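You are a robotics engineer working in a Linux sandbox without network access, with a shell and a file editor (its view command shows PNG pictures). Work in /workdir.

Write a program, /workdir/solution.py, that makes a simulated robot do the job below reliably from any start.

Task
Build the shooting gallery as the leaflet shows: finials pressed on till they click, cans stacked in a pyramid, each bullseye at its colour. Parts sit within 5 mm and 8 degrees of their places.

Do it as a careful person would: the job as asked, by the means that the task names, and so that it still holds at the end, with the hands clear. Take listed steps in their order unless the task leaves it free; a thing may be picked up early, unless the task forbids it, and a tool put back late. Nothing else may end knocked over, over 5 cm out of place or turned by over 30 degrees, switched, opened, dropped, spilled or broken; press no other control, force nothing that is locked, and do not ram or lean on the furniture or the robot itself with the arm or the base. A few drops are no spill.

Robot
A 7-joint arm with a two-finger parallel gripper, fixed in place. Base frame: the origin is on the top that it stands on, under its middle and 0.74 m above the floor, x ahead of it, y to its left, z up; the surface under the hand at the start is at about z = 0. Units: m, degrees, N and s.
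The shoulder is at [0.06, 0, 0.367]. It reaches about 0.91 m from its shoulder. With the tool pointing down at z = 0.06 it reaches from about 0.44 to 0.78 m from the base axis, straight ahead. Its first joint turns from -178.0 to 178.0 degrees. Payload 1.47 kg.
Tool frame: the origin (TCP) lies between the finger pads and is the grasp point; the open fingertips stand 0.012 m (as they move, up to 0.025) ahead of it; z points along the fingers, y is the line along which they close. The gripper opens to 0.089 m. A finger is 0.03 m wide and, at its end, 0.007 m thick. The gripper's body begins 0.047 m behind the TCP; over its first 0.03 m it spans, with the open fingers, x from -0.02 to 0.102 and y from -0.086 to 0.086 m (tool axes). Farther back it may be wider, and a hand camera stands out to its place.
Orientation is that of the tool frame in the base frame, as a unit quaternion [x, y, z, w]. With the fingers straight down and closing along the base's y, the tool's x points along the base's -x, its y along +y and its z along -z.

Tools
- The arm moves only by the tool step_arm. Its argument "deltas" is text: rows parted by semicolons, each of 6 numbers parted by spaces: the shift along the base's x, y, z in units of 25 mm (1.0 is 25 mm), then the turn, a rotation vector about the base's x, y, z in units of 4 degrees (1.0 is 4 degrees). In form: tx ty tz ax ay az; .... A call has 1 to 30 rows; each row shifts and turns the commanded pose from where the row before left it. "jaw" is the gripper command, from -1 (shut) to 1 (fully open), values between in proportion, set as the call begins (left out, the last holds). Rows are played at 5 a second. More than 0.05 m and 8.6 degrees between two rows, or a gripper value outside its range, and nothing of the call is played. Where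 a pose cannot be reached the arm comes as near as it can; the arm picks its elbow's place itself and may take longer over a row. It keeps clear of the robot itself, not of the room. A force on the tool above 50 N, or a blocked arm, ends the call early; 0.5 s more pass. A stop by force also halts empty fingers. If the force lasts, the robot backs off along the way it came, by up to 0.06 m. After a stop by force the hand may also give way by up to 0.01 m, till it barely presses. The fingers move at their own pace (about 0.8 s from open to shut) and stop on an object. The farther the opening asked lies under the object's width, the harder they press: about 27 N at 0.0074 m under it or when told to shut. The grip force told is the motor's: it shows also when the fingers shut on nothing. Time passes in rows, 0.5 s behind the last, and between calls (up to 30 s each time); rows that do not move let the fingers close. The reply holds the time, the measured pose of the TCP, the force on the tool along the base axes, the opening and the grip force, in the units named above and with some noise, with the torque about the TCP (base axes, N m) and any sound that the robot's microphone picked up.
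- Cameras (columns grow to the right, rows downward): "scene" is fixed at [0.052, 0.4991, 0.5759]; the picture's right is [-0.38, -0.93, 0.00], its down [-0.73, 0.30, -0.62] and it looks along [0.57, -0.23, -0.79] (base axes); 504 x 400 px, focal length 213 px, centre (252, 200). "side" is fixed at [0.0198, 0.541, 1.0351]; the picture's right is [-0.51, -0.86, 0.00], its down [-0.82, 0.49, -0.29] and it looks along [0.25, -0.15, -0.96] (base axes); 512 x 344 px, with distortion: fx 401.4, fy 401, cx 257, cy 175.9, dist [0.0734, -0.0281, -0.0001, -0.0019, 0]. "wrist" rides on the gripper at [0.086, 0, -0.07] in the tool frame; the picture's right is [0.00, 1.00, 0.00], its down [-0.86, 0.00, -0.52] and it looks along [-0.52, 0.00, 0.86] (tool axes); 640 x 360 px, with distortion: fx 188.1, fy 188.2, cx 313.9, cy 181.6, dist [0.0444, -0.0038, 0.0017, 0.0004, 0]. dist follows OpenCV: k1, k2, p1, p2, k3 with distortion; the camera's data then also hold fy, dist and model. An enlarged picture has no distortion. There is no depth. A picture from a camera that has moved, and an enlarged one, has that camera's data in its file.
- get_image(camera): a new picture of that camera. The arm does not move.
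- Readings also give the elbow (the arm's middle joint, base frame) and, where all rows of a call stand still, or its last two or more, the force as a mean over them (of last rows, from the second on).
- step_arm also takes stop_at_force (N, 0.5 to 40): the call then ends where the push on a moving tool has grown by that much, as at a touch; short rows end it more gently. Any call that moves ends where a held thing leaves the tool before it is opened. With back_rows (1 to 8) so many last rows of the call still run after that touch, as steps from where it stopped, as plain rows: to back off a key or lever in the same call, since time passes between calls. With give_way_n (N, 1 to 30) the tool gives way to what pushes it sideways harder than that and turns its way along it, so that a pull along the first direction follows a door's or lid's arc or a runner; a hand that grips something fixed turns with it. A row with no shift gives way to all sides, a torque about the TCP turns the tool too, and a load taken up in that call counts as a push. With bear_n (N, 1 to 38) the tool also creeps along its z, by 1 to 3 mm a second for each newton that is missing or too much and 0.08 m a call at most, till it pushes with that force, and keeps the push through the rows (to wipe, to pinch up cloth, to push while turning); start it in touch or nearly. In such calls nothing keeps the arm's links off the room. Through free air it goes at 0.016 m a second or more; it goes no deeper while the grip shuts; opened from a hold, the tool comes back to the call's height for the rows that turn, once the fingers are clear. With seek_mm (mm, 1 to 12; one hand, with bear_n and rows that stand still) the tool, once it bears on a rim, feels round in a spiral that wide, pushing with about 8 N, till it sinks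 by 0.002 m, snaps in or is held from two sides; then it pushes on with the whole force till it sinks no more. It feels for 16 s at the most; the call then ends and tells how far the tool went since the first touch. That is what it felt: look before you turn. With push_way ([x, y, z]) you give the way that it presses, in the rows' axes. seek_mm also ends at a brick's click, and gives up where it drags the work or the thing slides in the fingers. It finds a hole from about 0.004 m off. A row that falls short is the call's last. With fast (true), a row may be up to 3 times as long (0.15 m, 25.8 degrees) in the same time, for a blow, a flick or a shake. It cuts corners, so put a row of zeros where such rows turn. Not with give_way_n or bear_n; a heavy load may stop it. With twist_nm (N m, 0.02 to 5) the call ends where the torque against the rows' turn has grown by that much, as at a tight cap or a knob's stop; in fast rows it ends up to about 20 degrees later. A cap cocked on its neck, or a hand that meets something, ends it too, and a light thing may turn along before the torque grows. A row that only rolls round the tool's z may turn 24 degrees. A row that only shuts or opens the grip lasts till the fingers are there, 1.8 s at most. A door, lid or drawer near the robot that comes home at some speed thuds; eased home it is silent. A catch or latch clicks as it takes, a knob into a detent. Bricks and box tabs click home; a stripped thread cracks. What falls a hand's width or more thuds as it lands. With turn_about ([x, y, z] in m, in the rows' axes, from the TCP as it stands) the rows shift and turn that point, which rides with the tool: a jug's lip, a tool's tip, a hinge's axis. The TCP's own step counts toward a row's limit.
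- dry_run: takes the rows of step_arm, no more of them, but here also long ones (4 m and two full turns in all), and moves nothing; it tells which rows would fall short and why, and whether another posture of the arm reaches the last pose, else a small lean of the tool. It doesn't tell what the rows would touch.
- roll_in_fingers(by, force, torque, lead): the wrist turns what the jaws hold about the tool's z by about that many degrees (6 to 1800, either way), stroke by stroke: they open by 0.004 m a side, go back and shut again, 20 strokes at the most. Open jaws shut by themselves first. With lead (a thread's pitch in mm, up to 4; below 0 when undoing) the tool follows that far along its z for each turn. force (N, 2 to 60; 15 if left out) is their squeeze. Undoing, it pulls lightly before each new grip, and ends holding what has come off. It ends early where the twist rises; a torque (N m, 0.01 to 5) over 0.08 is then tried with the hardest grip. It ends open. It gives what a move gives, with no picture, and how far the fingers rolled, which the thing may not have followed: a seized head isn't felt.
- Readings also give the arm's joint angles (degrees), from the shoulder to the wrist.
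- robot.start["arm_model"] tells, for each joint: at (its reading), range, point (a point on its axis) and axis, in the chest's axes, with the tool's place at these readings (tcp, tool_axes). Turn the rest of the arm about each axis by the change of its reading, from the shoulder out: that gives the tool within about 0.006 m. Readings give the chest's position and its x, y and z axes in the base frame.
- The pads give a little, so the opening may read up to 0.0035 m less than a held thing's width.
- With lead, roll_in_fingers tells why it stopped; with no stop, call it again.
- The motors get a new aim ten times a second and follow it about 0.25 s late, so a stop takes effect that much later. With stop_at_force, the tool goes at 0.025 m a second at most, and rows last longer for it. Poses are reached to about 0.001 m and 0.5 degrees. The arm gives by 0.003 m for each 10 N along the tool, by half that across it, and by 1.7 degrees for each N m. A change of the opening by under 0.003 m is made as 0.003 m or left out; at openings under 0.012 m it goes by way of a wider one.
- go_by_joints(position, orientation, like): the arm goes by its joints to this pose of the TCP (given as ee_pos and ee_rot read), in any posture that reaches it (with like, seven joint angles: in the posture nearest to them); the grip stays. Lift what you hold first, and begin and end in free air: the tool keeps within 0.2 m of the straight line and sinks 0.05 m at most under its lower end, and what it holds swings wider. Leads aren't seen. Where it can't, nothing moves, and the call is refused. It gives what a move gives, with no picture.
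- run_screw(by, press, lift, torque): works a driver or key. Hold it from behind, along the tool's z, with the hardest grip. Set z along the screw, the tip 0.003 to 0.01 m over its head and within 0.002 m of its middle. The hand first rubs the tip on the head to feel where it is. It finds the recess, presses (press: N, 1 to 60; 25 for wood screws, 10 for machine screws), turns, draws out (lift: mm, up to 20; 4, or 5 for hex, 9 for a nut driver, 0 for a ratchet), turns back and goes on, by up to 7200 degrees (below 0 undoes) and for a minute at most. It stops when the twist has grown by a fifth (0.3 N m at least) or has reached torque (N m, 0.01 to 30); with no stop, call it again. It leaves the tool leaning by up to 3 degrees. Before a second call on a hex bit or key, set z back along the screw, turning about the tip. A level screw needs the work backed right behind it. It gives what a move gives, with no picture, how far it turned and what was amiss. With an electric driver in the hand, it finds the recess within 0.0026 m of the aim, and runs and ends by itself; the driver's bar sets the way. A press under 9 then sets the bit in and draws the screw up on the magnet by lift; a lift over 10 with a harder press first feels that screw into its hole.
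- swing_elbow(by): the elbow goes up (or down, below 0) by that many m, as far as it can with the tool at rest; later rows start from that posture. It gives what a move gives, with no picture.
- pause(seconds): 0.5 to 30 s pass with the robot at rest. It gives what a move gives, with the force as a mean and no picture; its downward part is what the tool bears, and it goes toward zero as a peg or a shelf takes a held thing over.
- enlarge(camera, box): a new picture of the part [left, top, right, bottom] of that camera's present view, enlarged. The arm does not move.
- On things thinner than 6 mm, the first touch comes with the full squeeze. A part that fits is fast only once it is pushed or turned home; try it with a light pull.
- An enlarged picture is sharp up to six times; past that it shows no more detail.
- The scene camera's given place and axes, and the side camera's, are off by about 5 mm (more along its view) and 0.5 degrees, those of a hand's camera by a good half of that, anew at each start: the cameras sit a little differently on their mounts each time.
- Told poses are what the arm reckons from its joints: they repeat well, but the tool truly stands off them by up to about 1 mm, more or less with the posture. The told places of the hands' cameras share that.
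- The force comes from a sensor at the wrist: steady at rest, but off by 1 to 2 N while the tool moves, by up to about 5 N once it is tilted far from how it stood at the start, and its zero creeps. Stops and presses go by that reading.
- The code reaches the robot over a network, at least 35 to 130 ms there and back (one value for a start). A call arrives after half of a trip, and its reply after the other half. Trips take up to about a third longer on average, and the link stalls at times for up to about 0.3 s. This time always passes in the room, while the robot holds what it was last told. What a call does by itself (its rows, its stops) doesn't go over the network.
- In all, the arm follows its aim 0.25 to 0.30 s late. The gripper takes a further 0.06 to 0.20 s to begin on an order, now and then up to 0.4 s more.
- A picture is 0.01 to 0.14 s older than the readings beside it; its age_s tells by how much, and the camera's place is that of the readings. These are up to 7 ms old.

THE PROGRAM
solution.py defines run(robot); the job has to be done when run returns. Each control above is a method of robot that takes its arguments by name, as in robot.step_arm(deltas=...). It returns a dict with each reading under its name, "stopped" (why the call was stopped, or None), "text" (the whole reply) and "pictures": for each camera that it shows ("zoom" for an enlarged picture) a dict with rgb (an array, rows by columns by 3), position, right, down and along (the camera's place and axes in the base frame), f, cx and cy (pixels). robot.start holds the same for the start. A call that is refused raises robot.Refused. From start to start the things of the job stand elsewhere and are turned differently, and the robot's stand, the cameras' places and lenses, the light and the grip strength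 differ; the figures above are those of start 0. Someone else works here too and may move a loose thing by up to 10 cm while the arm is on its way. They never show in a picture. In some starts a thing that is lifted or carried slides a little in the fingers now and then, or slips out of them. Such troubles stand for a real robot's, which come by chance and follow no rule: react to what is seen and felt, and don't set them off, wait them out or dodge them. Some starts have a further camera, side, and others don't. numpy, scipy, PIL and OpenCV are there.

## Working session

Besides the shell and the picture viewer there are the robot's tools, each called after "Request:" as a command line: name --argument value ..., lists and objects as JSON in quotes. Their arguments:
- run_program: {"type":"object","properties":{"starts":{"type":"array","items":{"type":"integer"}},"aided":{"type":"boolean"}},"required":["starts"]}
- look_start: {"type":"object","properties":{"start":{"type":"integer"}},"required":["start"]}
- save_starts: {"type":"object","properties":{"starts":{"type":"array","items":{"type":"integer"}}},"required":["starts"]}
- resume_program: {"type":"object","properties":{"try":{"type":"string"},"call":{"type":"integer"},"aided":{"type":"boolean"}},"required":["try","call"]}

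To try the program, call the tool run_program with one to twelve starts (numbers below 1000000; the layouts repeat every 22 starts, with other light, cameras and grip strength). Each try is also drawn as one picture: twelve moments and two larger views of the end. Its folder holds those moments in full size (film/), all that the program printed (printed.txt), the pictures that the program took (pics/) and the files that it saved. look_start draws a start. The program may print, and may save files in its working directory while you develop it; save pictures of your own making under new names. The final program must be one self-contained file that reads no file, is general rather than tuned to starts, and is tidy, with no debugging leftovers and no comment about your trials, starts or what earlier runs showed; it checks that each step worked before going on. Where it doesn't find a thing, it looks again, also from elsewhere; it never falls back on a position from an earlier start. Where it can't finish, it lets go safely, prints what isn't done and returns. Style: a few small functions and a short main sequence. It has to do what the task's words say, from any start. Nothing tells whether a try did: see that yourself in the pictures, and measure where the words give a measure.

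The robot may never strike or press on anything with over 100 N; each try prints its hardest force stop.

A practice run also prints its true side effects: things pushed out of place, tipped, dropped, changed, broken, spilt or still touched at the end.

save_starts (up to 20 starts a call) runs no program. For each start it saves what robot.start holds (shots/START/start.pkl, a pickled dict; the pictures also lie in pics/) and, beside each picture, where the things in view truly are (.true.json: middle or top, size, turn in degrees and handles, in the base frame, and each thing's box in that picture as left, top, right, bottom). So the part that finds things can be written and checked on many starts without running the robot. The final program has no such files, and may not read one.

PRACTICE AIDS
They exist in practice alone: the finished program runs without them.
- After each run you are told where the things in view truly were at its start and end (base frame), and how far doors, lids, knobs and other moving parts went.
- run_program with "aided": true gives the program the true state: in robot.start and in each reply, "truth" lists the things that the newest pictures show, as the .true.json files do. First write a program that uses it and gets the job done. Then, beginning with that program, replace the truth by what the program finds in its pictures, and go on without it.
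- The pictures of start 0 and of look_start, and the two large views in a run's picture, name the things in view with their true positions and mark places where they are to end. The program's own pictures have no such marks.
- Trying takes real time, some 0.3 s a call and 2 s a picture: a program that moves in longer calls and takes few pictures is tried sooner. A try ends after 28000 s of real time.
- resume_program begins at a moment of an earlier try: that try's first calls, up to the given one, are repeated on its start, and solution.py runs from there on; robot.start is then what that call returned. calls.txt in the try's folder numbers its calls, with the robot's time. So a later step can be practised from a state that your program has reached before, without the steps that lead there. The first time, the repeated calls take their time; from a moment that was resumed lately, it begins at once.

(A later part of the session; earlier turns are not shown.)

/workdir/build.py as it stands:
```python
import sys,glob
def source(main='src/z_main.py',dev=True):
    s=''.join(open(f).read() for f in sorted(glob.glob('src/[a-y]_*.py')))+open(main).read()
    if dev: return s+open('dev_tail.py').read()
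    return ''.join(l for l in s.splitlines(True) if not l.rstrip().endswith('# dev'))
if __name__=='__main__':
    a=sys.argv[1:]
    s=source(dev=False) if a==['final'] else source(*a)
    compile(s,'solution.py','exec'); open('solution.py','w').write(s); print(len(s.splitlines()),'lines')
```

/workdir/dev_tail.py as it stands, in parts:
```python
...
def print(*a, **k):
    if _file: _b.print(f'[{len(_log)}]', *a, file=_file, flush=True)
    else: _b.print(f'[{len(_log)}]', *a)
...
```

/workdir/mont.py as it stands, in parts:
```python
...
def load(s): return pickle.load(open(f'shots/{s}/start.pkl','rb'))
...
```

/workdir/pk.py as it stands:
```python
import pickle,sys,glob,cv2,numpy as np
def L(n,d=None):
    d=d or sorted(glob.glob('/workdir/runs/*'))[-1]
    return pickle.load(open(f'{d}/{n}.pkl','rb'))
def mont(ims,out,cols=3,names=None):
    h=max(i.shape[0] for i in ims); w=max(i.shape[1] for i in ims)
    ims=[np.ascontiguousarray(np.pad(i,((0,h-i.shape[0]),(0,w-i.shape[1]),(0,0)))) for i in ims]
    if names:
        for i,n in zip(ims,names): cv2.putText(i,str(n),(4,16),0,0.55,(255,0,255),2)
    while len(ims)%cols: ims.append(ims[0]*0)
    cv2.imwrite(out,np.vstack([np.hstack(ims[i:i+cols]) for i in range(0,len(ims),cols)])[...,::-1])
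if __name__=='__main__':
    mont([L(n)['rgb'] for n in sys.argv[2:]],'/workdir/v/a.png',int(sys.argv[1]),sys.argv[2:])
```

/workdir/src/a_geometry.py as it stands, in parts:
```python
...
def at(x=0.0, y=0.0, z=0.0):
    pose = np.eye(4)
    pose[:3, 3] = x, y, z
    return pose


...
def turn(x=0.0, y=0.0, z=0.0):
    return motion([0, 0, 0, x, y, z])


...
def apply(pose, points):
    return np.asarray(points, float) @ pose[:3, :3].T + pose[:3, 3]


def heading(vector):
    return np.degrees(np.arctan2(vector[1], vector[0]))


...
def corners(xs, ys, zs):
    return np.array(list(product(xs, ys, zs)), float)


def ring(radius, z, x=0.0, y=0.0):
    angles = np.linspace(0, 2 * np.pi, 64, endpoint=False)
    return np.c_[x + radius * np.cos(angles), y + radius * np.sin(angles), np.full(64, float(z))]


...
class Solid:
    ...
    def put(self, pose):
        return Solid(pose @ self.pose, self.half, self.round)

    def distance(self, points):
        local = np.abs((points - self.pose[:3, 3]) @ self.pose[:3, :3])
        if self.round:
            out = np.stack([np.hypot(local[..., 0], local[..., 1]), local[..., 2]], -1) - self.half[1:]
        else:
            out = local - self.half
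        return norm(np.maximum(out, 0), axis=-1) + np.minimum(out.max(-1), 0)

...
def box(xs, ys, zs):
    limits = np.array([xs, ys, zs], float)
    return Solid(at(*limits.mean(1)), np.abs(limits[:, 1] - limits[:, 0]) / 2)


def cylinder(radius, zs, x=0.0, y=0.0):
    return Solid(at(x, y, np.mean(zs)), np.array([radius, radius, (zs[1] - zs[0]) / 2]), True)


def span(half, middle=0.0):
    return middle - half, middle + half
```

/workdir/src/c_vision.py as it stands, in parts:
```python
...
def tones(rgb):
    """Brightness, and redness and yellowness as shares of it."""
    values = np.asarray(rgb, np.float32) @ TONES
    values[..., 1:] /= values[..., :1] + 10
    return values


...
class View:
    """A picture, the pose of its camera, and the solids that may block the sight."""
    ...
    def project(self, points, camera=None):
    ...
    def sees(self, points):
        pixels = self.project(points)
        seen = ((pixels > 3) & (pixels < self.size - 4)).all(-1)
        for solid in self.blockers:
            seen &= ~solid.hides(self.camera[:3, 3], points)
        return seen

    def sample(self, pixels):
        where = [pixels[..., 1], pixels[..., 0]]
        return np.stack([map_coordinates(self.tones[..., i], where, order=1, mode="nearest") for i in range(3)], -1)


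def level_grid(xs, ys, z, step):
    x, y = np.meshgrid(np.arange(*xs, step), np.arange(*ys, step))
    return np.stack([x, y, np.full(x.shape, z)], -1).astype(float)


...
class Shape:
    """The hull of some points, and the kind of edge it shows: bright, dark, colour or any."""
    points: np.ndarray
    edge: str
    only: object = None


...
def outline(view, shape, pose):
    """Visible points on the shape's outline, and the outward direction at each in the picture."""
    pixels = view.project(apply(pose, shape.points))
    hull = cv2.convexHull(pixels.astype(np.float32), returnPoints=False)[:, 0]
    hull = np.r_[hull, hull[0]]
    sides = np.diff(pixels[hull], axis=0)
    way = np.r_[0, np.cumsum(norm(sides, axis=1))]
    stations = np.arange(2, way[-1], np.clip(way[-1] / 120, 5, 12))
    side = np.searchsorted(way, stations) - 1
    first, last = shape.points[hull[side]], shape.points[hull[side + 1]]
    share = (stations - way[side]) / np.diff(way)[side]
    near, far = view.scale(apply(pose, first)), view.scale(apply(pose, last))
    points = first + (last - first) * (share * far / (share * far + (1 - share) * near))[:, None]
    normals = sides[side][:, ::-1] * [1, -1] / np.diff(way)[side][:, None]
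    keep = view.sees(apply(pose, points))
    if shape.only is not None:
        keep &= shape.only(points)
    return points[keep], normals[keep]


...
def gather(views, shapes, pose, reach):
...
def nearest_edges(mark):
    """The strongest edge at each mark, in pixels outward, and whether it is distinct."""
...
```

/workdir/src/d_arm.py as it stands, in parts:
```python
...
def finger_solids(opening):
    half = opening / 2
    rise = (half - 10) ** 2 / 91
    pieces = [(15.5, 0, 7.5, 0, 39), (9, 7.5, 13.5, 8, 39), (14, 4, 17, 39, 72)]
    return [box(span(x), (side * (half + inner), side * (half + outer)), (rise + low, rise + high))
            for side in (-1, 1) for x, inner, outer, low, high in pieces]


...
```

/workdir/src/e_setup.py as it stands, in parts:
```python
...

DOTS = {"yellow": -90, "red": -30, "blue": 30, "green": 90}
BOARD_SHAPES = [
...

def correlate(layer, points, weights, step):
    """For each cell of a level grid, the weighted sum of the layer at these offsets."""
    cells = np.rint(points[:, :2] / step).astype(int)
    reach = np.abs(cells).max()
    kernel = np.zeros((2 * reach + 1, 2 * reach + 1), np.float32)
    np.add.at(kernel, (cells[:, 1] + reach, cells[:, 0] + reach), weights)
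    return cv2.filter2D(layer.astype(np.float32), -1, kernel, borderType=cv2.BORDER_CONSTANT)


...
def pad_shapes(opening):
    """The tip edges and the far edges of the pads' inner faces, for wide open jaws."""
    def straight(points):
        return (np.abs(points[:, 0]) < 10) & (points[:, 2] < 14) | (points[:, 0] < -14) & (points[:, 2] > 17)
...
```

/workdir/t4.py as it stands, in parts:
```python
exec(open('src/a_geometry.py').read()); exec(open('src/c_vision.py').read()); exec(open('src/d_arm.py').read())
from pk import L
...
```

View /workdir/v/a.png

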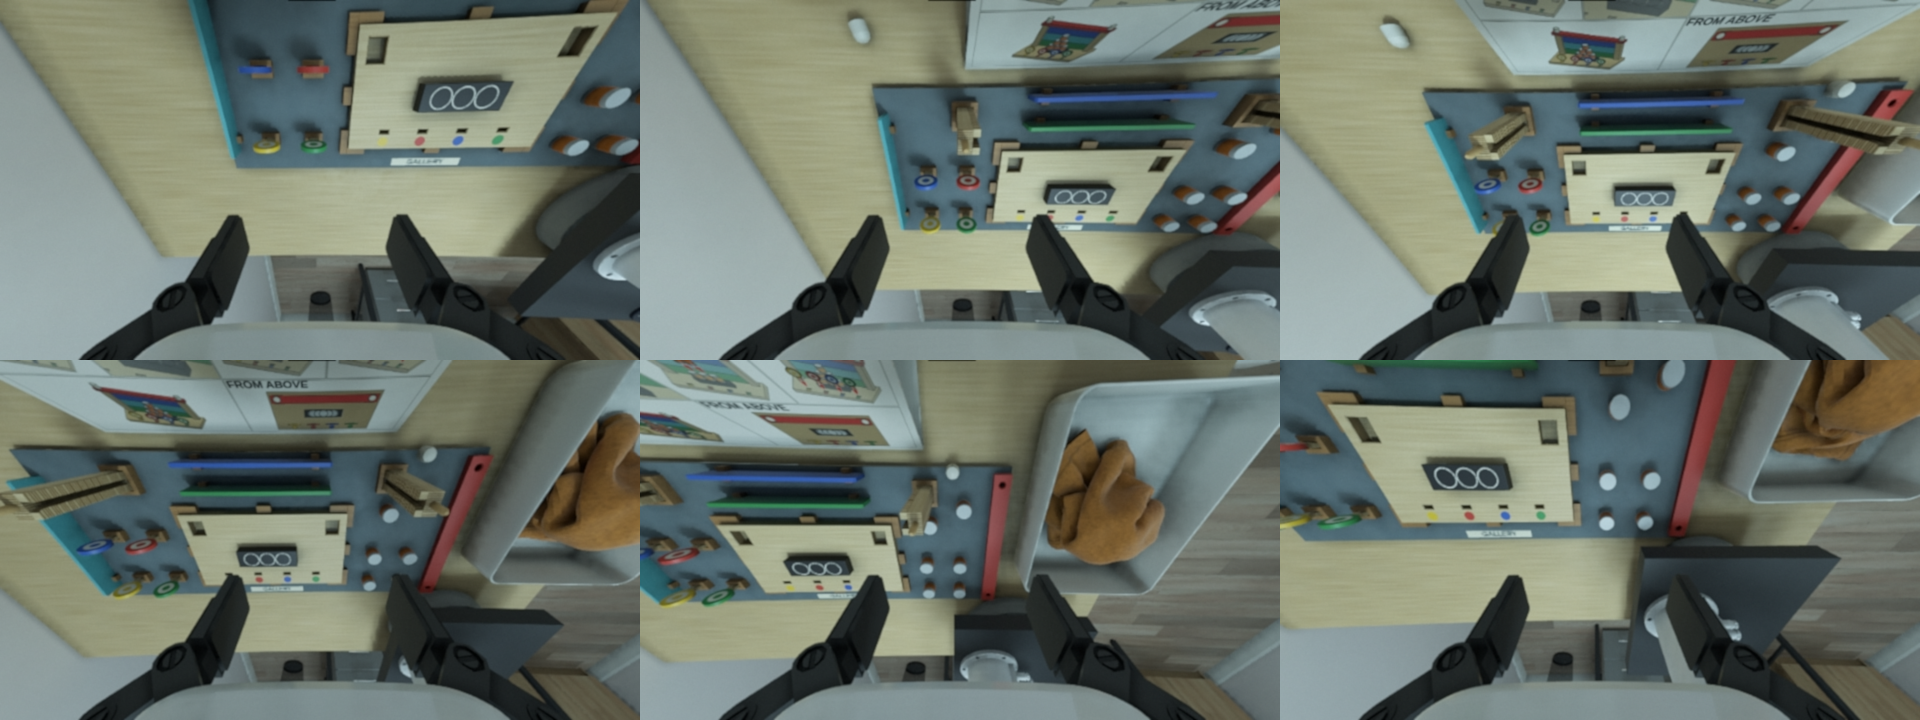

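Request:
run_program --starts '[7,8,11,12,13,18]'

```text
start 7: the program ran to its end; ended at 35 s after 28 calls; force stops 0; side effects: none; picture: runs/008_start7/film.png
truly, at the start (base frame, m): grooved post middle [0.655, -0.373, 0.086], turned -180.0 degrees; grooved post middle [0.235, -0.373, 0.086], turned 0.0 degrees; green back slat middle [0.445, -0.36, 0.029], turned -180.0 degrees; teal back slat middle [0.78, -0.263, 0.029], turned -90.0 degrees; blue back slat middle [0.445, -0.4, 0.029], turned -180.0 degrees; red roof beam middle [0.11, -0.263, 0.017], turned -90.0 degrees; yellow bullseye middle [0.72, -0.173, 0.043], turned -180.0 degrees; red bullseye middle [0.648, -0.273, 0.043], turned -180.0 degrees; blue bullseye middle [0.72, -0.273, 0.043], turned -180.0 degrees; green bullseye middle [0.648, -0.173, 0.043], turned -180.0 degrees; orange toy can middle [0.242, -0.298, 0.025], turned -180.0 degrees; orange toy can middle [0.188, -0.313, 0.025], turned 92.0 degrees; orange toy can middle [0.242, -0.228, 0.025], turned -180.0 degrees; orange toy can middle [0.171, -0.254, 0.025], turned -135.0 degrees; orange toy can middle [0.242, -0.158, 0.025], turned -180.0 degrees; orange toy can middle [0.176, -0.158, 0.025], turned -180.0 degrees
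truly, at the end (base frame, m): grooved post middle [0.655, -0.373, 0.086], turned -180.0 degrees; grooved post middle [0.235, -0.373, 0.086], turned 0.0 degrees; green back slat middle [0.445, -0.36, 0.029], turned -180.0 degrees; teal back slat middle [0.78, -0.263, 0.029], turned -90.0 degrees; blue back slat middle [0.445, -0.4, 0.029], turned -180.0 degrees; red roof beam middle [0.11, -0.263, 0.017], turned -90.0 degrees; yellow bullseye middle [0.72, -0.173, 0.043], turned -180.0 degrees; red bullseye middle [0.648, -0.273, 0.043], turned -180.0 degrees; blue bullseye middle [0.72, -0.273, 0.043], turned -180.0 degrees; green bullseye middle [0.648, -0.173, 0.043], turned -180.0 degrees; orange toy can middle [0.242, -0.298, 0.025], turned -180.0 degrees; orange toy can middle [0.188, -0.313, 0.025], turned 92.0 degrees; orange toy can middle [0.242, -0.228, 0.025], turned -180.0 degrees; orange toy can middle [0.171, -0.254, 0.025], turned -135.0 degrees; orange toy can middle [0.242, -0.158, 0.025], turned -180.0 degrees; orange toy can middle [0.176, -0.158, 0.025], turned -180.0 degrees
calls 28 pictures 14 real s 17

start 8: the program ran to its end; ended at 32 s after 28 calls; force stops 0; side effects: none; picture: runs/008_start8/film.png
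truly, at the start (base frame, m): grooved post middle [0.727, 0.129, 0.086], turned -135.0 degrees; grooved post middle [0.43, -0.168, 0.086], turned 45.0 degrees; green back slat middle [0.569, -0.011, 0.029], turned -135.0 degrees; teal back slat middle [0.738, 0.295, 0.029], turned -45.0 degrees; blue back slat middle [0.597, -0.039, 0.029], turned -135.0 degrees; red roof beam middle [0.264, -0.179, 0.017], turned -45.0 degrees; yellow bullseye middle [0.632, 0.316, 0.043], turned -135.0 degrees; red bullseye middle [0.651, 0.194, 0.043], turned -135.0 degrees; blue bullseye middle [0.702, 0.245, 0.043], turned -135.0 degrees; green bullseye middle [0.581, 0.265, 0.043], turned -135.0 degrees; orange toy can middle [0.455, -0.115, 0.025], turned 148.0 degrees; orange toy can middle [0.354, -0.106, 0.025], turned -58.0 degrees; orange toy can middle [0.325, -0.031, 0.025], turned 42.0 degrees; orange toy can middle [0.301, -0.132, 0.025], turned -131.0 degrees; orange toy can middle [0.283, -0.011, 0.025], turned -135.0 degrees; orange toy can middle [0.236, -0.058, 0.025], turned -135.0 degrees
truly, at the end (base frame, m): grooved post middle [0.727, 0.129, 0.086], turned -135.0 degrees; grooved post middle [0.43, -0.168, 0.086], turned 45.0 degrees; green back slat middle [0.569, -0.011, 0.029], turned -135.0 degrees; teal back slat middle [0.738, 0.295, 0.029], turned -45.0 degrees; blue back slat middle [0.597, -0.039, 0.029], turned -135.0 degrees; red roof beam middle [0.264, -0.179, 0.017], turned -45.0 degrees; yellow bullseye middle [0.632, 0.316, 0.043], turned -135.0 degrees; red bullseye middle [0.651, 0.194, 0.043], turned -135.0 degrees; blue bullseye middle [0.702, 0.245, 0.043], turned -135.0 degrees; green bullseye middle [0.581, 0.265, 0.043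], turned -135.0 degrees; orange toy can middle [0.455, -0.115, 0.025], turned 148.0 degrees; orange toy can middle [0.354, -0.106, 0.025], turned -58.0 degrees; orange toy can middle [0.325, -0.031, 0.025], turned 42.0 degrees; orange toy can middle [0.301, -0.132, 0.025], turned -131.0 degrees; orange toy can middle [0.283, -0.011, 0.025], turned -135.0 degrees; orange toy can middle [0.236, -0.058, 0.025], turned -135.0 degrees
calls 28 pictures 14 real s 17

start 11: the program ran to its end; ended at 32 s after 28 calls; force stops 0; side effects: none; picture: runs/008_start11/film.png
truly, at the start (base frame, m): grooved post middle [0.423, 0.605, 0.086], turned -90.0 degrees; grooved post middle [0.423, 0.185, 0.086], turned 90.0 degrees; green back slat middle [0.41, 0.395, 0.029], turned -90.0 degrees; teal back slat middle [0.313, 0.73, 0.029], turned 0.0 degrees; blue back slat middle [0.45, 0.395, 0.029], turned -90.0 degrees; red roof beam middle [0.313, 0.06, 0.017], turned 0.0 degrees; yellow bullseye middle [0.223, 0.67, 0.043], turned -90.0 degrees; red bullseye middle [0.323, 0.598, 0.043], turned -90.0 degrees; blue bullseye middle [0.323, 0.67, 0.043], turned -90.0 degrees; green bullseye middle [0.223, 0.598, 0.043], turned -90.0 degrees; orange toy can middle [0.368, 0.199, 0.025], turned -94.0 degrees; orange toy can middle [0.32, 0.165, 0.025], turned 46.0 degrees; orange toy can middle [0.275, 0.213, 0.025], turned -141.0 degrees; orange toy can middle [0.293, 0.104, 0.025], turned 72.0 degrees; orange toy can middle [0.208, 0.192, 0.025], turned -90.0 degrees; orange toy can middle [0.208, 0.126, 0.025], turned -90.0 degrees
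truly, at the end (base frame, m): grooved post middle [0.423, 0.605, 0.086], turned -90.0 degrees; grooved post middle [0.423, 0.185, 0.086], turned 90.0 degrees; green back slat middle [0.41, 0.395, 0.029], turned -90.0 degrees; teal back slat middle [0.313, 0.73, 0.029], turned 0.0 degrees; blue back slat middle [0.45, 0.395, 0.029], turned -90.0 degrees; red roof beam middle [0.313, 0.06, 0.017], turned 0.0 degrees; yellow bullseye middle [0.223, 0.67, 0.043], turned -90.0 degrees; red bullseye middle [0.323, 0.598, 0.043], turned -90.0 degrees; blue bullseye middle [0.323, 0.67, 0.043], turned -90.0 degrees; green bullseye middle [0.223, 0.598, 0.043], turned -90.0 degrees; orange toy can middle [0.368, 0.199, 0.025], turned -94.0 degrees; orange toy can middle [0.32, 0.165, 0.025], turned 46.0 degrees; orange toy can middle [0.275, 0.213, 0.025], turned -141.0 degrees; orange toy can middle [0.293, 0.104, 0.025], turned 72.0 degrees; orange toy can middle [0.208, 0.192, 0.025], turned -90.0 degrees; orange toy can middle [0.208, 0.126, 0.025], turned -90.0 degrees
calls 28 pictures 14 real s 17

start 12: the program ran to its end; ended at 37 s after 28 calls; force stops 0; side effects: none; picture: runs/008_start12/film.png
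truly, at the start (base frame, m): grooved post middle [0.366, 0.232, 0.086], turned -45.0 degrees; grooved post middle [0.663, -0.065, 0.086], turned 135.0 degrees; green back slat middle [0.506, 0.074, 0.029], turned -45.0 degrees; teal back slat middle [0.2, 0.243, 0.029], turned 45.0 degrees; blue back slat middle [0.534, 0.103, 0.029], turned -45.0 degrees; red roof beam middle [0.674, -0.231, 0.017], turned 45.0 degrees; yellow bullseye middle [0.179, 0.136, 0.043], turned -45.0 degrees; red bullseye middle [0.301, 0.156, 0.043], turned -45.0 degrees; blue bullseye middle [0.25, 0.207, 0.043], turned -45.0 degrees; green bullseye middle [0.23, 0.086, 0.043], turned -45.0 degrees; orange toy can middle [0.605, -0.113, 0.025], turned -45.0 degrees; orange toy can middle [0.652, -0.16, 0.025], turned -45.0 degrees; orange toy can middle [0.556, -0.163, 0.025], turned -45.0 degrees; orange toy can middle [0.602, -0.209, 0.025], turned -45.0 degrees; orange toy can middle [0.506, -0.212, 0.025], turned -45.0 degrees; orange toy can middle [0.553, -0.259, 0.025], turned -45.0 degrees
truly, at the end (base frame, m): grooved post middle [0.366, 0.232, 0.086], turned -45.0 degrees; grooved post middle [0.663, -0.065, 0.086], turned 135.0 degrees; green back slat middle [0.506, 0.074, 0.029], turned -45.0 degrees; teal back slat middle [0.2, 0.243, 0.029], turned 45.0 degrees; blue back slat middle [0.534, 0.103, 0.029], turned -45.0 degrees; red roof beam middle [0.674, -0.231, 0.017], turned 45.0 degrees; yellow bullseye middle [0.179, 0.136, 0.043], turned -45.0 degrees; red bullseye middle [0.301, 0.156, 0.043], turned -45.0 degrees; blue bullseye middle [0.25, 0.207, 0.043], turned -45.0 degrees; green bullseye middle [0.23, 0.086, 0.043], turned -45.0 degrees; orange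 toy can middle [0.605, -0.113, 0.025], turned -45.0 degrees; orange toy can middle [0.652, -0.16, 0.025], turned -45.0 degrees; orange toy can middle [0.556, -0.163, 0.025], turned -45.0 degrees; orange toy can middle [0.602, -0.209, 0.025], turned -45.0 degrees; orange toy can middle [0.506, -0.212, 0.025], turned -45.0 degrees; orange toy can middle [0.553, -0.259, 0.025], turned -45.0 degrees
calls 28 pictures 14 real s 18

start 13: the program ran to its end; ended at 35 s after 28 calls; force stops 0; side effects: none; picture: runs/008_start13/film.png
truly, at the start (base frame, m): grooved post middle [0.555, -0.423, 0.086], turned -180.0 degrees; grooved post middle [0.135, -0.423, 0.086], turned 0.0 degrees; green back slat middle [0.345, -0.41, 0.029], turned -180.0 degrees; teal back slat middle [0.68, -0.313, 0.029], turned -90.0 degrees; blue back slat middle [0.345, -0.45, 0.029], turned -180.0 degrees; red roof beam middle [0.01, -0.313, 0.017], turned -90.0 degrees; yellow bullseye middle [0.62, -0.223, 0.043], turned -180.0 degrees; red bullseye middle [0.548, -0.323, 0.043], turned -180.0 degrees; blue bullseye middle [0.62, -0.323, 0.043], turned -180.0 degrees; green bullseye middle [0.548, -0.223, 0.043], turned -180.0 degrees; orange toy can middle [0.142, -0.348, 0.025], turned -180.0 degrees; orange toy can middle [0.056, -0.323, 0.025], turned -67.0 degrees; orange toy can middle [0.156, -0.253, 0.025], turned -54.0 degrees; orange toy can middle [0.076, -0.278, 0.025], turned -180.0 degrees; orange toy can middle [0.142, -0.208, 0.025], turned -180.0 degrees; orange toy can middle [0.076, -0.208, 0.025], turned -180.0 degrees
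truly, at the end (base frame, m): grooved post middle [0.555, -0.423, 0.086], turned -180.0 degrees; grooved post middle [0.135, -0.423, 0.086], turned 0.0 degrees; green back slat middle [0.345, -0.41, 0.029], turned -180.0 degrees; teal back slat middle [0.68, -0.313, 0.029], turned -90.0 degrees; blue back slat middle [0.345, -0.45, 0.029], turned -180.0 degrees; red roof beam middle [0.01, -0.313, 0.017], turned -90.0 degrees; yellow bullseye middle [0.62, -0.223, 0.043], turned -180.0 degrees; red bullseye middle [0.548, -0.323, 0.043], turned -180.0 degrees; blue bullseye middle [0.62, -0.323, 0.043], turned -180.0 degrees; green bullseye middle [0.548, -0.223, 0.043], turned -180.0 degrees; orange toy can middle [0.142, -0.348, 0.025], turned -180.0 degrees; orange toy can middle [0.056, -0.323, 0.025], turned -67.0 degrees; orange toy can middle [0.156, -0.253, 0.025], turned -54.0 degrees; orange toy can middle [0.076, -0.278, 0.025], turned -180.0 degrees; orange toy can middle [0.142, -0.208, 0.025], turned -180.0 degrees; orange toy can middle [0.076, -0.208, 0.025], turned -180.0 degrees
calls 28 pictures 14 real s 17

start 18: the program ran to its end; ended at 34 s after 28 calls; force stops 0; side effects: none; picture: runs/008_start18/film.png
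truly, at the start (base frame, m): grooved post middle [0.505, -0.423, 0.086], turned -180.0 degrees; grooved post middle [0.085, -0.423, 0.086], turned 0.0 degrees; green back slat middle [0.295, -0.41, 0.029], turned 180.0 degrees; teal back slat middle [0.63, -0.313, 0.029], turned -90.0 degrees; blue back slat middle [0.295, -0.45, 0.029], turned 180.0 degrees; red roof beam middle [-0.04, -0.313, 0.017], turned -90.0 degrees; yellow bullseye middle [0.57, -0.223, 0.043], turned 180.0 degrees; red bullseye middle [0.498, -0.323, 0.043], turned 180.0 degrees; blue bullseye middle [0.57, -0.323, 0.043], turned 180.0 degrees; green bullseye middle [0.498, -0.223, 0.043], turned 180.0 degrees; orange toy can middle [0.105, -0.327, 0.025], turned -123.0 degrees; orange toy can middle [0.051, -0.334, 0.025], turned 70.0 degrees; orange toy can middle [0.078, -0.282, 0.025], turned 94.0 degrees; orange toy can middle [0.008, -0.278, 0.025], turned -111.0 degrees; orange toy can middle [0.092, -0.208, 0.025], turned 180.0 degrees; orange toy can middle [0.026, -0.208, 0.025], turned 180.0 degrees
truly, at the end (base frame, m): grooved post middle [0.505, -0.423, 0.086], turned -180.0 degrees; grooved post middle [0.085, -0.423, 0.086], turned 0.0 degrees; green back slat middle [0.295, -0.41, 0.029], turned 180.0 degrees; teal back slat middle [0.63, -0.313, 0.029], turned -90.0 degrees; blue back slat middle [0.295, -0.45, 0.029], turned 180.0 degrees; red roof beam middle [-0.04, -0.313, 0.017], turned -90.0 degrees; yellow bullseye middle [0.57, -0.223, 0.043], turned 180.0 degrees; red bullseye middle [0.498, -0.323, 0.043], turned 180.0 degrees; blue bullseye middle [0.57, -0.323, 0.043], turned 180.0 degrees; green bullseye middle [0.498, -0.223, 0.043], turned 180.0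 degrees; orange toy can middle [0.105, -0.327, 0.025], turned -123.0 degrees; orange toy can middle [0.051, -0.334, 0.025], turned 70.0 degrees; orange toy can middle [0.078, -0.282, 0.025], turned 94.0 degrees; orange toy can middle [0.008, -0.278, 0.025], turned -111.0 degrees; orange toy can middle [0.092, -0.208, 0.025], turned 180.0 degrees; orange toy can middle [0.026, -0.208, 0.025], turned 180.0 degrees
calls 28 pictures 14 real s 16
```

```bash
cd /workdir; grep -h calibrated runs/008_start*/log.txt | cut -c1-220; cat > dv.py <<'E'
import build,pickle,glob,time,sys,json
exec(build.source('x/empty.py',dev=False))
from pk import mont
np.set_printoptions(precision=2,suppress=True,linewidth=170)
def survey_of(d):
    V,k,m=pickle.load(open(d+'/survey.pkl','rb'))
    return [View(p,c,h,[s.put(h) for s in finger_solids(89)]) for p,c,h in V],k,m
def draw(v,shapes,pose,im=None):
    im=v.picture['rgb'].copy() if im is None else im
    for m in gather([v],shapes,pose,0.8):
        s,ok=nearest_edges(m)
        for u,a,o in zip(m.pixels,s,ok): cv2.circle(im,tuple(np.rint(u).astype(int).tolist()),1,(0,255,0) if o and abs(a)<2.5*np.hypot(.12*m.scale,.5) else (255,0,255),-1)
    return im
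SV=sorted(glob.glob('runs/00[78]*'))
E
echo > x/empty.py; cat > t5.py <<'E'
from dv import *
pts=dict(wood=(70,30,18),mat=(-240,-15,0),table=(-300,195,-3),green=(0,123,35),blue=(0,163,35),teal=(-335,26,35),red=(335,26,12),yel=(-275,-64,62),rb=(-203,36,62),bb=(-275,36,62),gb=(-203,-64,62),can=(203,-79,28),postL=(-210,130,100),holder=(-210,153,12),dy=(-90,-68,18),dr=(-30,-68,18),db=(30,-68,18),dg=(90,-68,18))
T={n:[] for n in pts}; ims=[]
for d in SV:
    V,k,m=survey_of(d); ims.append(V[4].picture['rgb'])
    ref=level_grid((-100,100),(25,70),18,10).reshape(-1,3)
    for v in V:
        rgb=v.picture['rgb'].astype(np.float32); u=np.rint(v.project(ref[v.sees(ref)])).astype(int); w=np.median(rgb[u[:,1],u[:,0]],0)
        v.tones=tones(rgb*(np.array([180,170,125])/w))
        for n,p in pts.items():
            p=np.array([p],float)
            if v.sees(p)[0]: T[n].append(v.sample(v.project(p))[0])
    print(d,w)
for n,t in T.items(): print(n,*np.percentile(t,[10,50,90],axis=0).T)
mont(ims,'v/a.png',3)
E
python3 t5.py
```

```text
[16] calibrated [-1.4  -0.39 -0.67 -0.52  0.2  -0.3   0.08 -1.78 -0.65  0.36] rms 0.11177352735533828 kit [288.14 394.55  10.51   0.     0.   -89.91]
[16] calibrated [ 1.09 -2.75  1.23 -0.38 -0.46  0.35  0.83  0.17 -3.17 -0.58] rms 0.12839487531633448 kit [419.44 -11.9   11.13   0.     0.   -45.12]
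[16] calibrated [ 0.68 -1.63  2.92 -0.25  0.21 -0.03  1.32  0.44 -4.26  0.12] rms 0.12072733215078874 kit [ 345.03 -287.82   10.94    0.      0.   -179.96]
[16] calibrated [ 2.33  2.14 -7.39 -0.21  0.19  0.21  1.69  3.65  5.6  -0.09] rms 0.15271949534846807 kit [ 294.66 -287.89   10.78    0.      0.    179.89]
[16] calibrated [-1.27 -3.43 -3.41 -0.37  0.05  0.2  -3.15  0.82 -0.24 -0.17] rms 0.11625612260258454 kit [ 445.25 -238.74   11.35    0.     -0.    179.85]
[16] calibrated [ 1.95 -0.31  5.56 -0.43 -0.   -0.03  4.15 -0.63 -6.64 -0.02] rms 0.1381744408899896 kit [ 482.61   74.95   10.49   -0.      0.   -135.01]
runs/007_start0 [167.5 170.  138. ]
runs/007_start4 [167.  174.  144.5]
runs/007_start5 [168. 172. 136.]
runs/008_start11 [163. 165. 137.]
runs/008_start12 [167. 169. 139.]
runs/008_start13 [161. 173. 142.]
runs/008_start18 [169.5 176.  147. ]
runs/008_start7 [176. 181. 146.]
runs/008_start8 [149. 167. 136.]
wood [153.66 160.61 166.76] [0.05 0.06 0.07] [0.27 0.29 0.31]
mat [ 93.12  95.88 105.51] [-0.19 -0.17  0.01] [-0.08 -0.05  0.07]
table [119.74 131.23 143.27] [0.08 0.08 0.09] [0.34 0.37 0.38]
green [ 79.42  91.16 101.13] [-0.69 -0.58 -0.45] [0.17 0.2  0.22]
blue [ 89.    95.15 102.98] [-0.3  -0.26 -0.22] [-0.64 -0.55 -0.45]
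teal [108.8  122.33 137.63] [-0.53 -0.49 -0.45] [-0.21 -0.16 -0.13]
red [ 87.81  96.36 115.9 ] [0.65 0.72 0.84] [0.41 0.45 0.51]
yel [ 87.55 107.01 152.76] [0.13 0.15 0.16] [0.75 0.86 0.93]
rb [ 75.97  87.73 106.15] [0.7  0.87 0.95] [0.45 0.54 0.58]
bb [77.87 87.22 97.21] [-0.33 -0.3  -0.28] [-0.69 -0.64 -0.55]
gb [ 51.1   69.47 107.18] [-0.9  -0.75 -0.55] [0.18 0.26 0.28]
can [139.63 167.99 195.05] [-0.08 -0.06 -0.04] [0.04 0.06 0.08]
postL [ 22.17  28.8  111.67] [0.08 0.13 0.16] [0.35 0.42 0.49]
holder [38.11 43.07 47.14] [0.22 0.24 0.26] [0.46 0.48 0.51]
dy [142.91 147.59 176.85] [0.1  0.12 0.14] [0.56 0.69 0.88]
dr [ 99.64 109.79 130.52] [0.58 0.67 0.94] [0.39 0.5  0.56]
db [101.74 109.06 120.6 ] [-0.32 -0.25 -0.2 ] [-0.69 -0.51 -0.38]
dg [ 92.94 103.91 110.47] [-0.69 -0.58 -0.52] [0.19 0.21 0.24]
```

View /workdir/v/a.png

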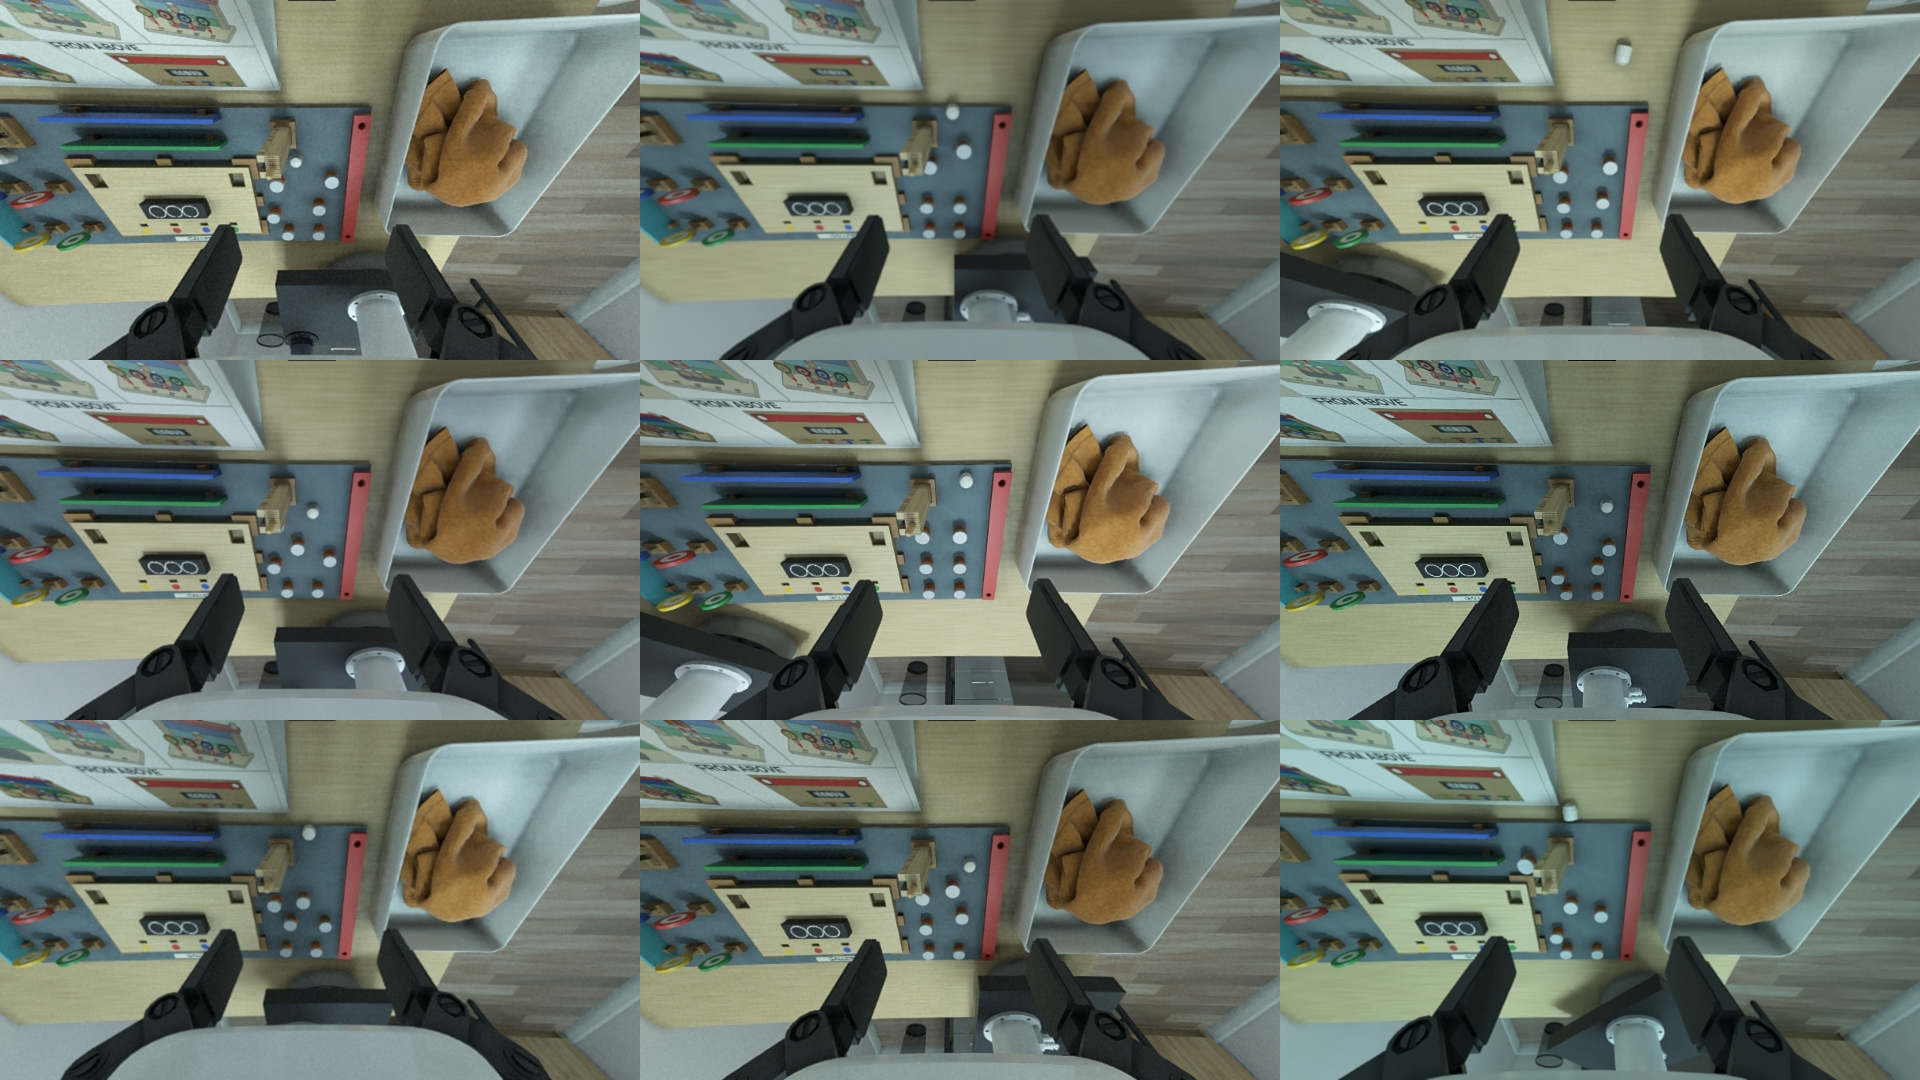

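```bash
cd /workdir; python3 - <<'E'
s=open('src/c_vision.py').read()
s=s.replace('keep &= shape.only(points)','keep &= shape.only(points, apply(inv(pose), view.camera[:3, 3]))')
s=s.replace('''    """The hull of some points, and the kind of edge it shows: bright, dark, colour or any."""''','''    """The hull of some points, and the kind of edge it shows: bright, dark, colour or any.

    only(points, eye) tells which points of the outline can be seen from the eye.
    """''')
open('src/c_vision.py','w').write(s)
s=open('src/e_setup.py').read()
s=s.replace('def straight(points):','def straight(points, _):')
a=s.index('DOTS = {'); b=s.index('def correlate')
s=s[:a]+s[b:]
open('src/e_setup.py','w').write(s)
E
cat > src/cc_kit.py <<'E'
# ---------------------------------------------------------------- the kit

BOARD_TOP, BLOCK_TOP, HOLE_FLOOR, POST_TOP = 18, 36, 4, 129
DOTS = {"yellow": -90, "red": -30, "blue": 30, "green": 90}
MAT, BOARD = box(span(350), (-122, 175), (-3, 0)), box(span(145), span(80), (0, BOARD_TOP))
BLOCK = box(span(54), span(18, -2), (BOARD_TOP, BLOCK_TOP))
TABLE = box(span(1500), span(1500), (-100, -3))
LEAFLET = box(span(210), (0, 60), (0, 302)).put(at(0, 202, -3) @ turn(x=-27.3))
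TUB = box((382, 620), (-31, 280), (-3, 68))
ROOM = [TABLE, MAT, BOARD, BLOCK, box(span(157), span(92), (0, 12)), LEAFLET, TUB, box(span(1500), (400, 500), (0, 1500))]

BOARD_SHAPES = [
    *(Shape(ring(8, BOARD_TOP, x, -68), "colour") for x in DOTS.values()),
    *(Shape(ring(12.5, BLOCK_TOP, x, -2), "dark") for x in (-29, 0, 29)),
    *(Shape(ring(14.5, BLOCK_TOP, x, -2), "bright") for x in (-29, 0, 29)),
    Shape(corners(span(145), span(80), [BOARD_TOP]), "any")]


@dataclass(eq=False)
class Kind:
    """What a sort of part is like.

    turns are the rotations that leave it looking the same, width is what the jaws close on,
    grips are poses of the hand in the part frame with their costs, and depth is how far it is let into its seat.
    """
    name: str
    solids: list
    shapes: list
    turns: list
    width: float
    grips: list
    depth: float
    push: float
    holder: list


@dataclass(eq=False)
class Part:
    kind: Kind
    colour: str
    pose: np.ndarray

    @property
    def solids(self):
        return [solid.put(self.pose) for solid in self.kind.solids]


def grips(height, leans, offsets=(0,), yaws=(0,)):
    """Hand poses with the fingertips at this height, leaning toward the camera and shifted toward it."""
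    return [(turn(z=yaw) @ at(z=height) @ turn(y=lean) @ at(offset), abs(lean) / 40 + abs(offset) / 60)
            for lean, offset, yaw in product(leans, offsets, yaws)]


def yaw_turns(step):
    return [turn(z=yaw) for yaw in range(0, 360, step)]


def near_side(points, eye):
    return (points[:, :2] * (eye[:2] - points[:, :2])).sum(1) > 0


def face_ring(radius, y):
    return apply(at(z=43) @ turn(x=90), ring(radius, -y))


POST = Kind(
    "post", [box(span(12), span(14), (0, 125)), cylinder(4.2, (125, 149), -4)],
    [Shape(corners(span(12), span(14), [0, 125]), "any"),
     Shape(corners(span(12), span(14), [125]), "any", lambda points, _: (points[:, 0] < 4) | (np.abs(points[:, 1]) > 7)),
     Shape(np.r_[ring(4.2, 125, -4), ring(4.2, 145, -4), ring(2.2, 149, -4)], "any"),
     Shape(corners([12], span(3.5), [0, 118]), "dark", lambda points, eye: (eye[0] > 30) & (points[:, 2] < 115))],
    yaw_turns(360), 26, grips(100, range(-30, 31, 10), yaws=(0, 90, 180, 270)), 14, 10,
    [box(span(20), span(22), (0, 12))])
SLAT = Kind(
    "slat", [box(span(114.5), span(3), (0, 36))],
    [Shape(np.r_[corners(span(114.5), span(3), [2, 34]), corners(span(112.5), span(3), [0, 36])], "colour")],
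    yaw_turns(180), 6, grips(20, range(-20, 21, 5), (20, 30)), 14, 6,
    [box(span(6, x), span(11), (0, 12)) for x in (-85, 85)])
BEAM = Kind(
    "beam", [box(span(140), span(14), (0, 12))],
    [Shape(corners(span(140), span(14), [0, 12]), "colour"), *(Shape(ring(6.5, 12, x), "dark") for x in (-124, 124))],
    yaw_turns(180), 28, grips(2.5, [0], range(-90, 91, 15)), 24, 8, [])
FINIAL = Kind(
    "finial", [cylinder(10.5, (0, 18))],
    [Shape(ring(9, 18), "bright"), Shape(np.r_[ring(10.5, 0), ring(10.5, 12), ring(9, 18)], "any")],
    yaw_turns(10), 21, grips(3, [0]), 12, 30, [])
CAN = Kind(
    "can", [cylinder(12.5, (0, 28))],
    [Shape(ring(12, 28), "bright"), *(Shape(ring(12.5, z), "colour", near_side) for z in (6, 22))],
    yaw_turns(10), 25, grips(12, range(-30, 31, 5), (-7, 0, 4, 7)), 0, 3, [])
BULLSEYE = Kind(
    "bullseye", [cylinder(20, span(3)).put(at(z=43) @ turn(x=90)), box(span(7), span(3), (0, 25))],
    [Shape(np.r_[face_ring(20, -3), face_ring(20, 3)], "colour", lambda points, _: points[:, 2] > 26),
     Shape(corners(span(7), span(3), [0, 24]), "any", lambda points, _: points[:, 2] < 15)],
    yaw_turns(180), 6, grips(45, range(-30, 31, 10)), 14, 8, [box(span(15), span(11), (0, 12))])

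PYRAMID = [(x, row) for row, xs in enumerate([(29, 0, -29), (14.5, -14.5), (0,)]) for x in xs]


E
cat > src/g_search.py <<'E'
# ---------------------------------------------------------------- searching for parts

PALETTE = {"wood": (160, 0.07, 0.33), "brown": (80, 0.22, 0.48), "mat": (95, -0.17, -0.05), "black": (35, -0.05, 0),
           "white": (170, -0.05, 0.06), "orange": (80, 0.6, 0.9), "red": (85, 0.8, 0.5), "yellow": (110, 0.14, 0.8),
           "green": (65, -0.65, 0.22), "teal": (95, -0.5, -0.16), "blue": (80, -0.28, -0.6)}
SHADES = {"wood": ["wood", "brown"], "orange": ["orange", "white"]}
CELL, STOREY = 3, 6


def white_balance(view):
    """Gains that give the board its own colour."""
    points = level_grid(span(100), (25, 70), BOARD_TOP, 5).reshape(-1, 3)
    columns, rows = np.rint(view.project(points[view.sees(points)])).astype(int).T
    return np.array([180, 170, 125]) / np.median(view.picture["rgb"][rows, columns], axis=0)


def colour_shares(view, gains):
    """For each pixel, how much it is like each colour of the palette."""
    def measure(values):
        return np.concatenate([0.2 * np.log(values[..., :1] + 10), values[..., 1:]], -1).astype(np.float32)
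    pixels = measure(tones(cv2.GaussianBlur(view.picture["rgb"], (0, 0), 0.6) * gains))
    gaps = ((pixels[..., None, :] - measure(np.array(list(PALETTE.values())))) ** 2).sum(-1)
    shares = np.exp((gaps.min(-1, keepdims=True) - gaps) / 0.012)
    return shares / shares.sum(-1, keepdims=True)


class Survey:
    """Several views of the table, and the colours on which they agree at each place and height."""

    def __init__(self, views, gains):
        self.views, self.layers = views, {}
        self.grid = level_grid(span(450), (-210, 330), 0, CELL)
        self.shares = [colour_shares(view, gains) for view in views]

    def layer(self, colour, z):
        if z not in self.layers:
            points, self.layers[z] = self.grid + [0, 0, z], []
            for view in self.views:
                rays = view.camera[:3, 3] - points
                weight = view.sees(points) * (rays[..., 2] / norm(rays, axis=-1)) ** 3
                self.layers[z].append((weight, np.rint(view.project(points).clip(0, view.size - 1)).astype(int)))
        shades = [list(PALETTE).index(name) for name in SHADES.get(colour, [colour])]
        logs = sum(weight * np.log(0.1 + shares[..., shades].sum(-1)[pixels[..., 1], pixels[..., 0]])
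                   for shares, (weight, pixels) in zip(self.shares, self.layers[z]))
        return np.exp((logs - 0.05) / (sum(weight for weight, _ in self.layers[z]) + 0.02)).astype(np.float32)

    def guesses(self, kind, colour, poses):
        """The poses, shifted to where the part's colour fills the part and ends round it, the likeliest first."""
        layer = lru_cache(lambda z: self.layer(colour, z))
        best, which = np.zeros(self.grid.shape[:2]), np.zeros(self.grid.shape[:2], int)
        for number, pose in enumerate(poses):
            skin = apply(pose, np.concatenate([solid.skin(20) for solid in kind.solids]))
            xs, ys = (np.arange(-reach, reach + 1) * CELL for reach in np.abs(skin[:, :2]).max(0) // CELL + 4)
            zs = range(int(skin[:, 2].min() + STOREY) // STOREY * STOREY - 1, int(skin[:, 2].max()) + 1, STOREY)
            points = apply(inv(pose), corners(xs, ys, zs)).reshape(len(xs), len(ys), -1, 3)
            gap = np.min([solid.distance(points) for solid in kind.solids], axis=0).T
            inside, around = gap < -0.5, (gap > 3) & (gap < 9)
            kernels = inside / inside.sum() - around / around.sum()
            score = sum(cv2.filter2D(layer(z), -1, kernel) for z, kernel in zip(zs, kernels))
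            best, which = np.maximum(best, score), np.where(score > best, number, which)
        peaks = np.argwhere((best == maximum_filter(best, 7)) & (best > 0.12))
        found = [(best[row, column], at(*self.grid[row, column]) @ poses[which[row, column]]) for row, column in peaks]
        return sorted(found, key=lambda guess: -guess[0])


E
cat > t5.py <<'E'
from dv import *
for d in SV[:int(sys.argv[1])]:
    V,k,m=survey_of(d); t=time.time(); S=Survey(V,white_balance(V[0])); print(d)
    for kind,col,n,yaws in [(POST,'wood',2,[0]),(SLAT,'green',1,range(0,180,2)),(SLAT,'teal',1,range(0,180,2)),(SLAT,'blue',1,range(0,180,2)),(BEAM,'red',1,range(0,180,3)),(FINIAL,'white',2,[0]),(CAN,'orange',6,[0])]+[(BULLSEYE,c,1,range(0,180,15)) for c in DOTS]:
        g=S.guesses(kind,col,[turn(z=y) for y in yaws])
        print(' ',kind.name,col,' '.join('%.2f(%d,%d,%d)'%(s,*p[:2,3],round(heading(p[:,0])))+(' |' if i==n-1 else '') for i,(s,p) in enumerate(g[:n+(7 if kind==FINIAL else 3)])))
    print(time.time()-t)
E
python3 t5.py 3
```

```text
Traceback (most recent call last):
  File "/workdir/t5.py", line 3, in <module>
    V,k,m=survey_of(d); t=time.time(); S=Survey(V,white_balance(V[0])); print(d)
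                                                  ~~~~~~~~~~~~~^^^^^^
  File "<string>", line 550, in white_balance
NameError: name 'BOARD_TOP' is not defined
```

```bash
cd /workdir/src; mv c_vision.py b_vision.py; mv cc_kit.py c_kit.py; cd ..; python3 t5.py 3
```

```text
runs/007_start0
  post wood 0.44(-198,144,0) 0.43(216,132,0) | 0.43(-213,132,0) 0.40(387,267,0) 0.38(-30,189,0)
  slat green 0.68(0,120,0) |
  slat teal 0.37(-333,24,88) | 0.33(-333,-3,88) 0.27(0,126,0) 0.27(24,126,0)
  slat blue 0.93(0,159,0) |
  beam red 0.85(336,24,90) | 0.22(336,-192,90) 0.12(447,150,0)
  finial white 0.70(228,87,0) 0.57(-231,255,0) | 0.54(204,279,0) 0.48(297,51,0) 0.48(177,207,0) 0.46(84,255,0) 0.45(-114,255,0) 0.45(165,279,0) 0.44(27,207,0)
  can orange 0.61(294,51,0) 0.61(228,87,0) 0.56(273,-15,0) 0.56(192,42,0) 0.54(-228,255,0) 0.53(273,-87,0) | 0.52(180,-33,0) 0.51(-114,255,0) 0.49(177,210,0)
  bullseye yellow 0.27(-258,-60,60) |
  bullseye red 0.81(126,234,0) | 0.80(84,234,0) 0.41(-201,33,0) 0.31(321,156,90)
  bullseye blue 0.65(15,162,0) | 0.64(-66,162,0) 0.60(75,162,0) 0.45(-273,33,0)
  bullseye green 0.41(-81,126,0) | 0.37(81,126,0) 0.36(-24,126,0) 0.35(-78,219,0)
16.557530879974365
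runs/007_start4
  post wood 0.50(-213,132,0) 0.45(216,132,0) | 0.40(-96,186,0) 0.40(-48,189,0) 0.40(-189,192,0)
  slat green 0.81(0,120,0) |
  slat teal 0.42(-333,27,90) | 0.38(-333,0,88) 0.29(0,129,0) 0.29(-27,129,0)
  slat blue 0.94(0,159,0) |
  beam red 0.85(336,24,90) | 0.12(447,150,0) 0.12(447,-105,0)
  finial white 0.81(-342,240,0) 0.79(255,168,0) | 0.52(219,75,0) 0.50(204,279,0) 0.49(276,-18,0) 0.46(84,255,0) 0.45(174,207,0) 0.45(165,279,0) 0.44(207,-18,0)
  can orange 0.72(255,168,0) 0.71(-342,240,0) 0.63(216,78,0) 0.59(273,-15,0) 0.55(204,-15,0) 0.51(273,-84,0) | 0.49(177,210,0) 0.49(-117,258,0) 0.48(201,279,0)
  bullseye yellow 0.20(-264,-72,60) |
  bullseye red 0.87(123,234,0) | 0.40(-201,33,0) 0.30(327,165,0) 0.26(-111,237,0)
  bullseye blue 0.66(-21,162,0) | 0.65(30,162,0) 0.63(-69,162,0) 0.62(69,162,0)
  bullseye green 0.44(-84,126,0) | 0.42(78,126,0) 0.41(45,126,0) 0.41(18,126,0)
16.12406086921692
runs/007_start5
  post wood 0.45(-216,132,0) 0.45(216,132,0) | 0.40(192,195,0) 0.39(12,189,0) 0.39(-27,189,0)
  slat green 0.77(0,120,0) |
  slat teal 0.44(-336,24,90) | 0.18(0,129,0) 0.18(27,129,0)
  slat blue 0.94(0,159,0) |
  beam red 0.84(336,24,90) | 0.21(336,-198,90) 0.12(447,150,0)
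  finial white 0.72(300,237,0) 0.54(-162,276,0) | 0.50(75,255,0) 0.50(-303,99,0) 0.47(168,210,0) 0.46(195,279,0) 0.44(-81,246,0) 0.44(21,207,0) 0.44(123,255,0)
  can orange 0.60(300,237,0) 0.58(204,57,0) 0.54(285,-3,0) 0.52(78,255,0) 0.51(204,-15,0) 0.50(273,-87,0) | 0.49(-162,276,0) 0.49(171,213,0) 0.47(-303,99,0)
  bullseye yellow 0.22(-264,-69,60) | 0.16(-291,-78,90)
  bullseye red 0.77(117,234,0) | 0.77(90,234,0) 0.44(-111,234,0) 0.32(330,165,0)
  bullseye blue 0.63(6,162,0) | 0.60(-18,162,0) 0.60(-72,162,0) 0.59(69,162,0)
  bullseye green 0.42(-96,123,0) | 0.42(-72,123,0) 0.38(78,123,0) 0.36(0,123,0)
15.985421657562256
```

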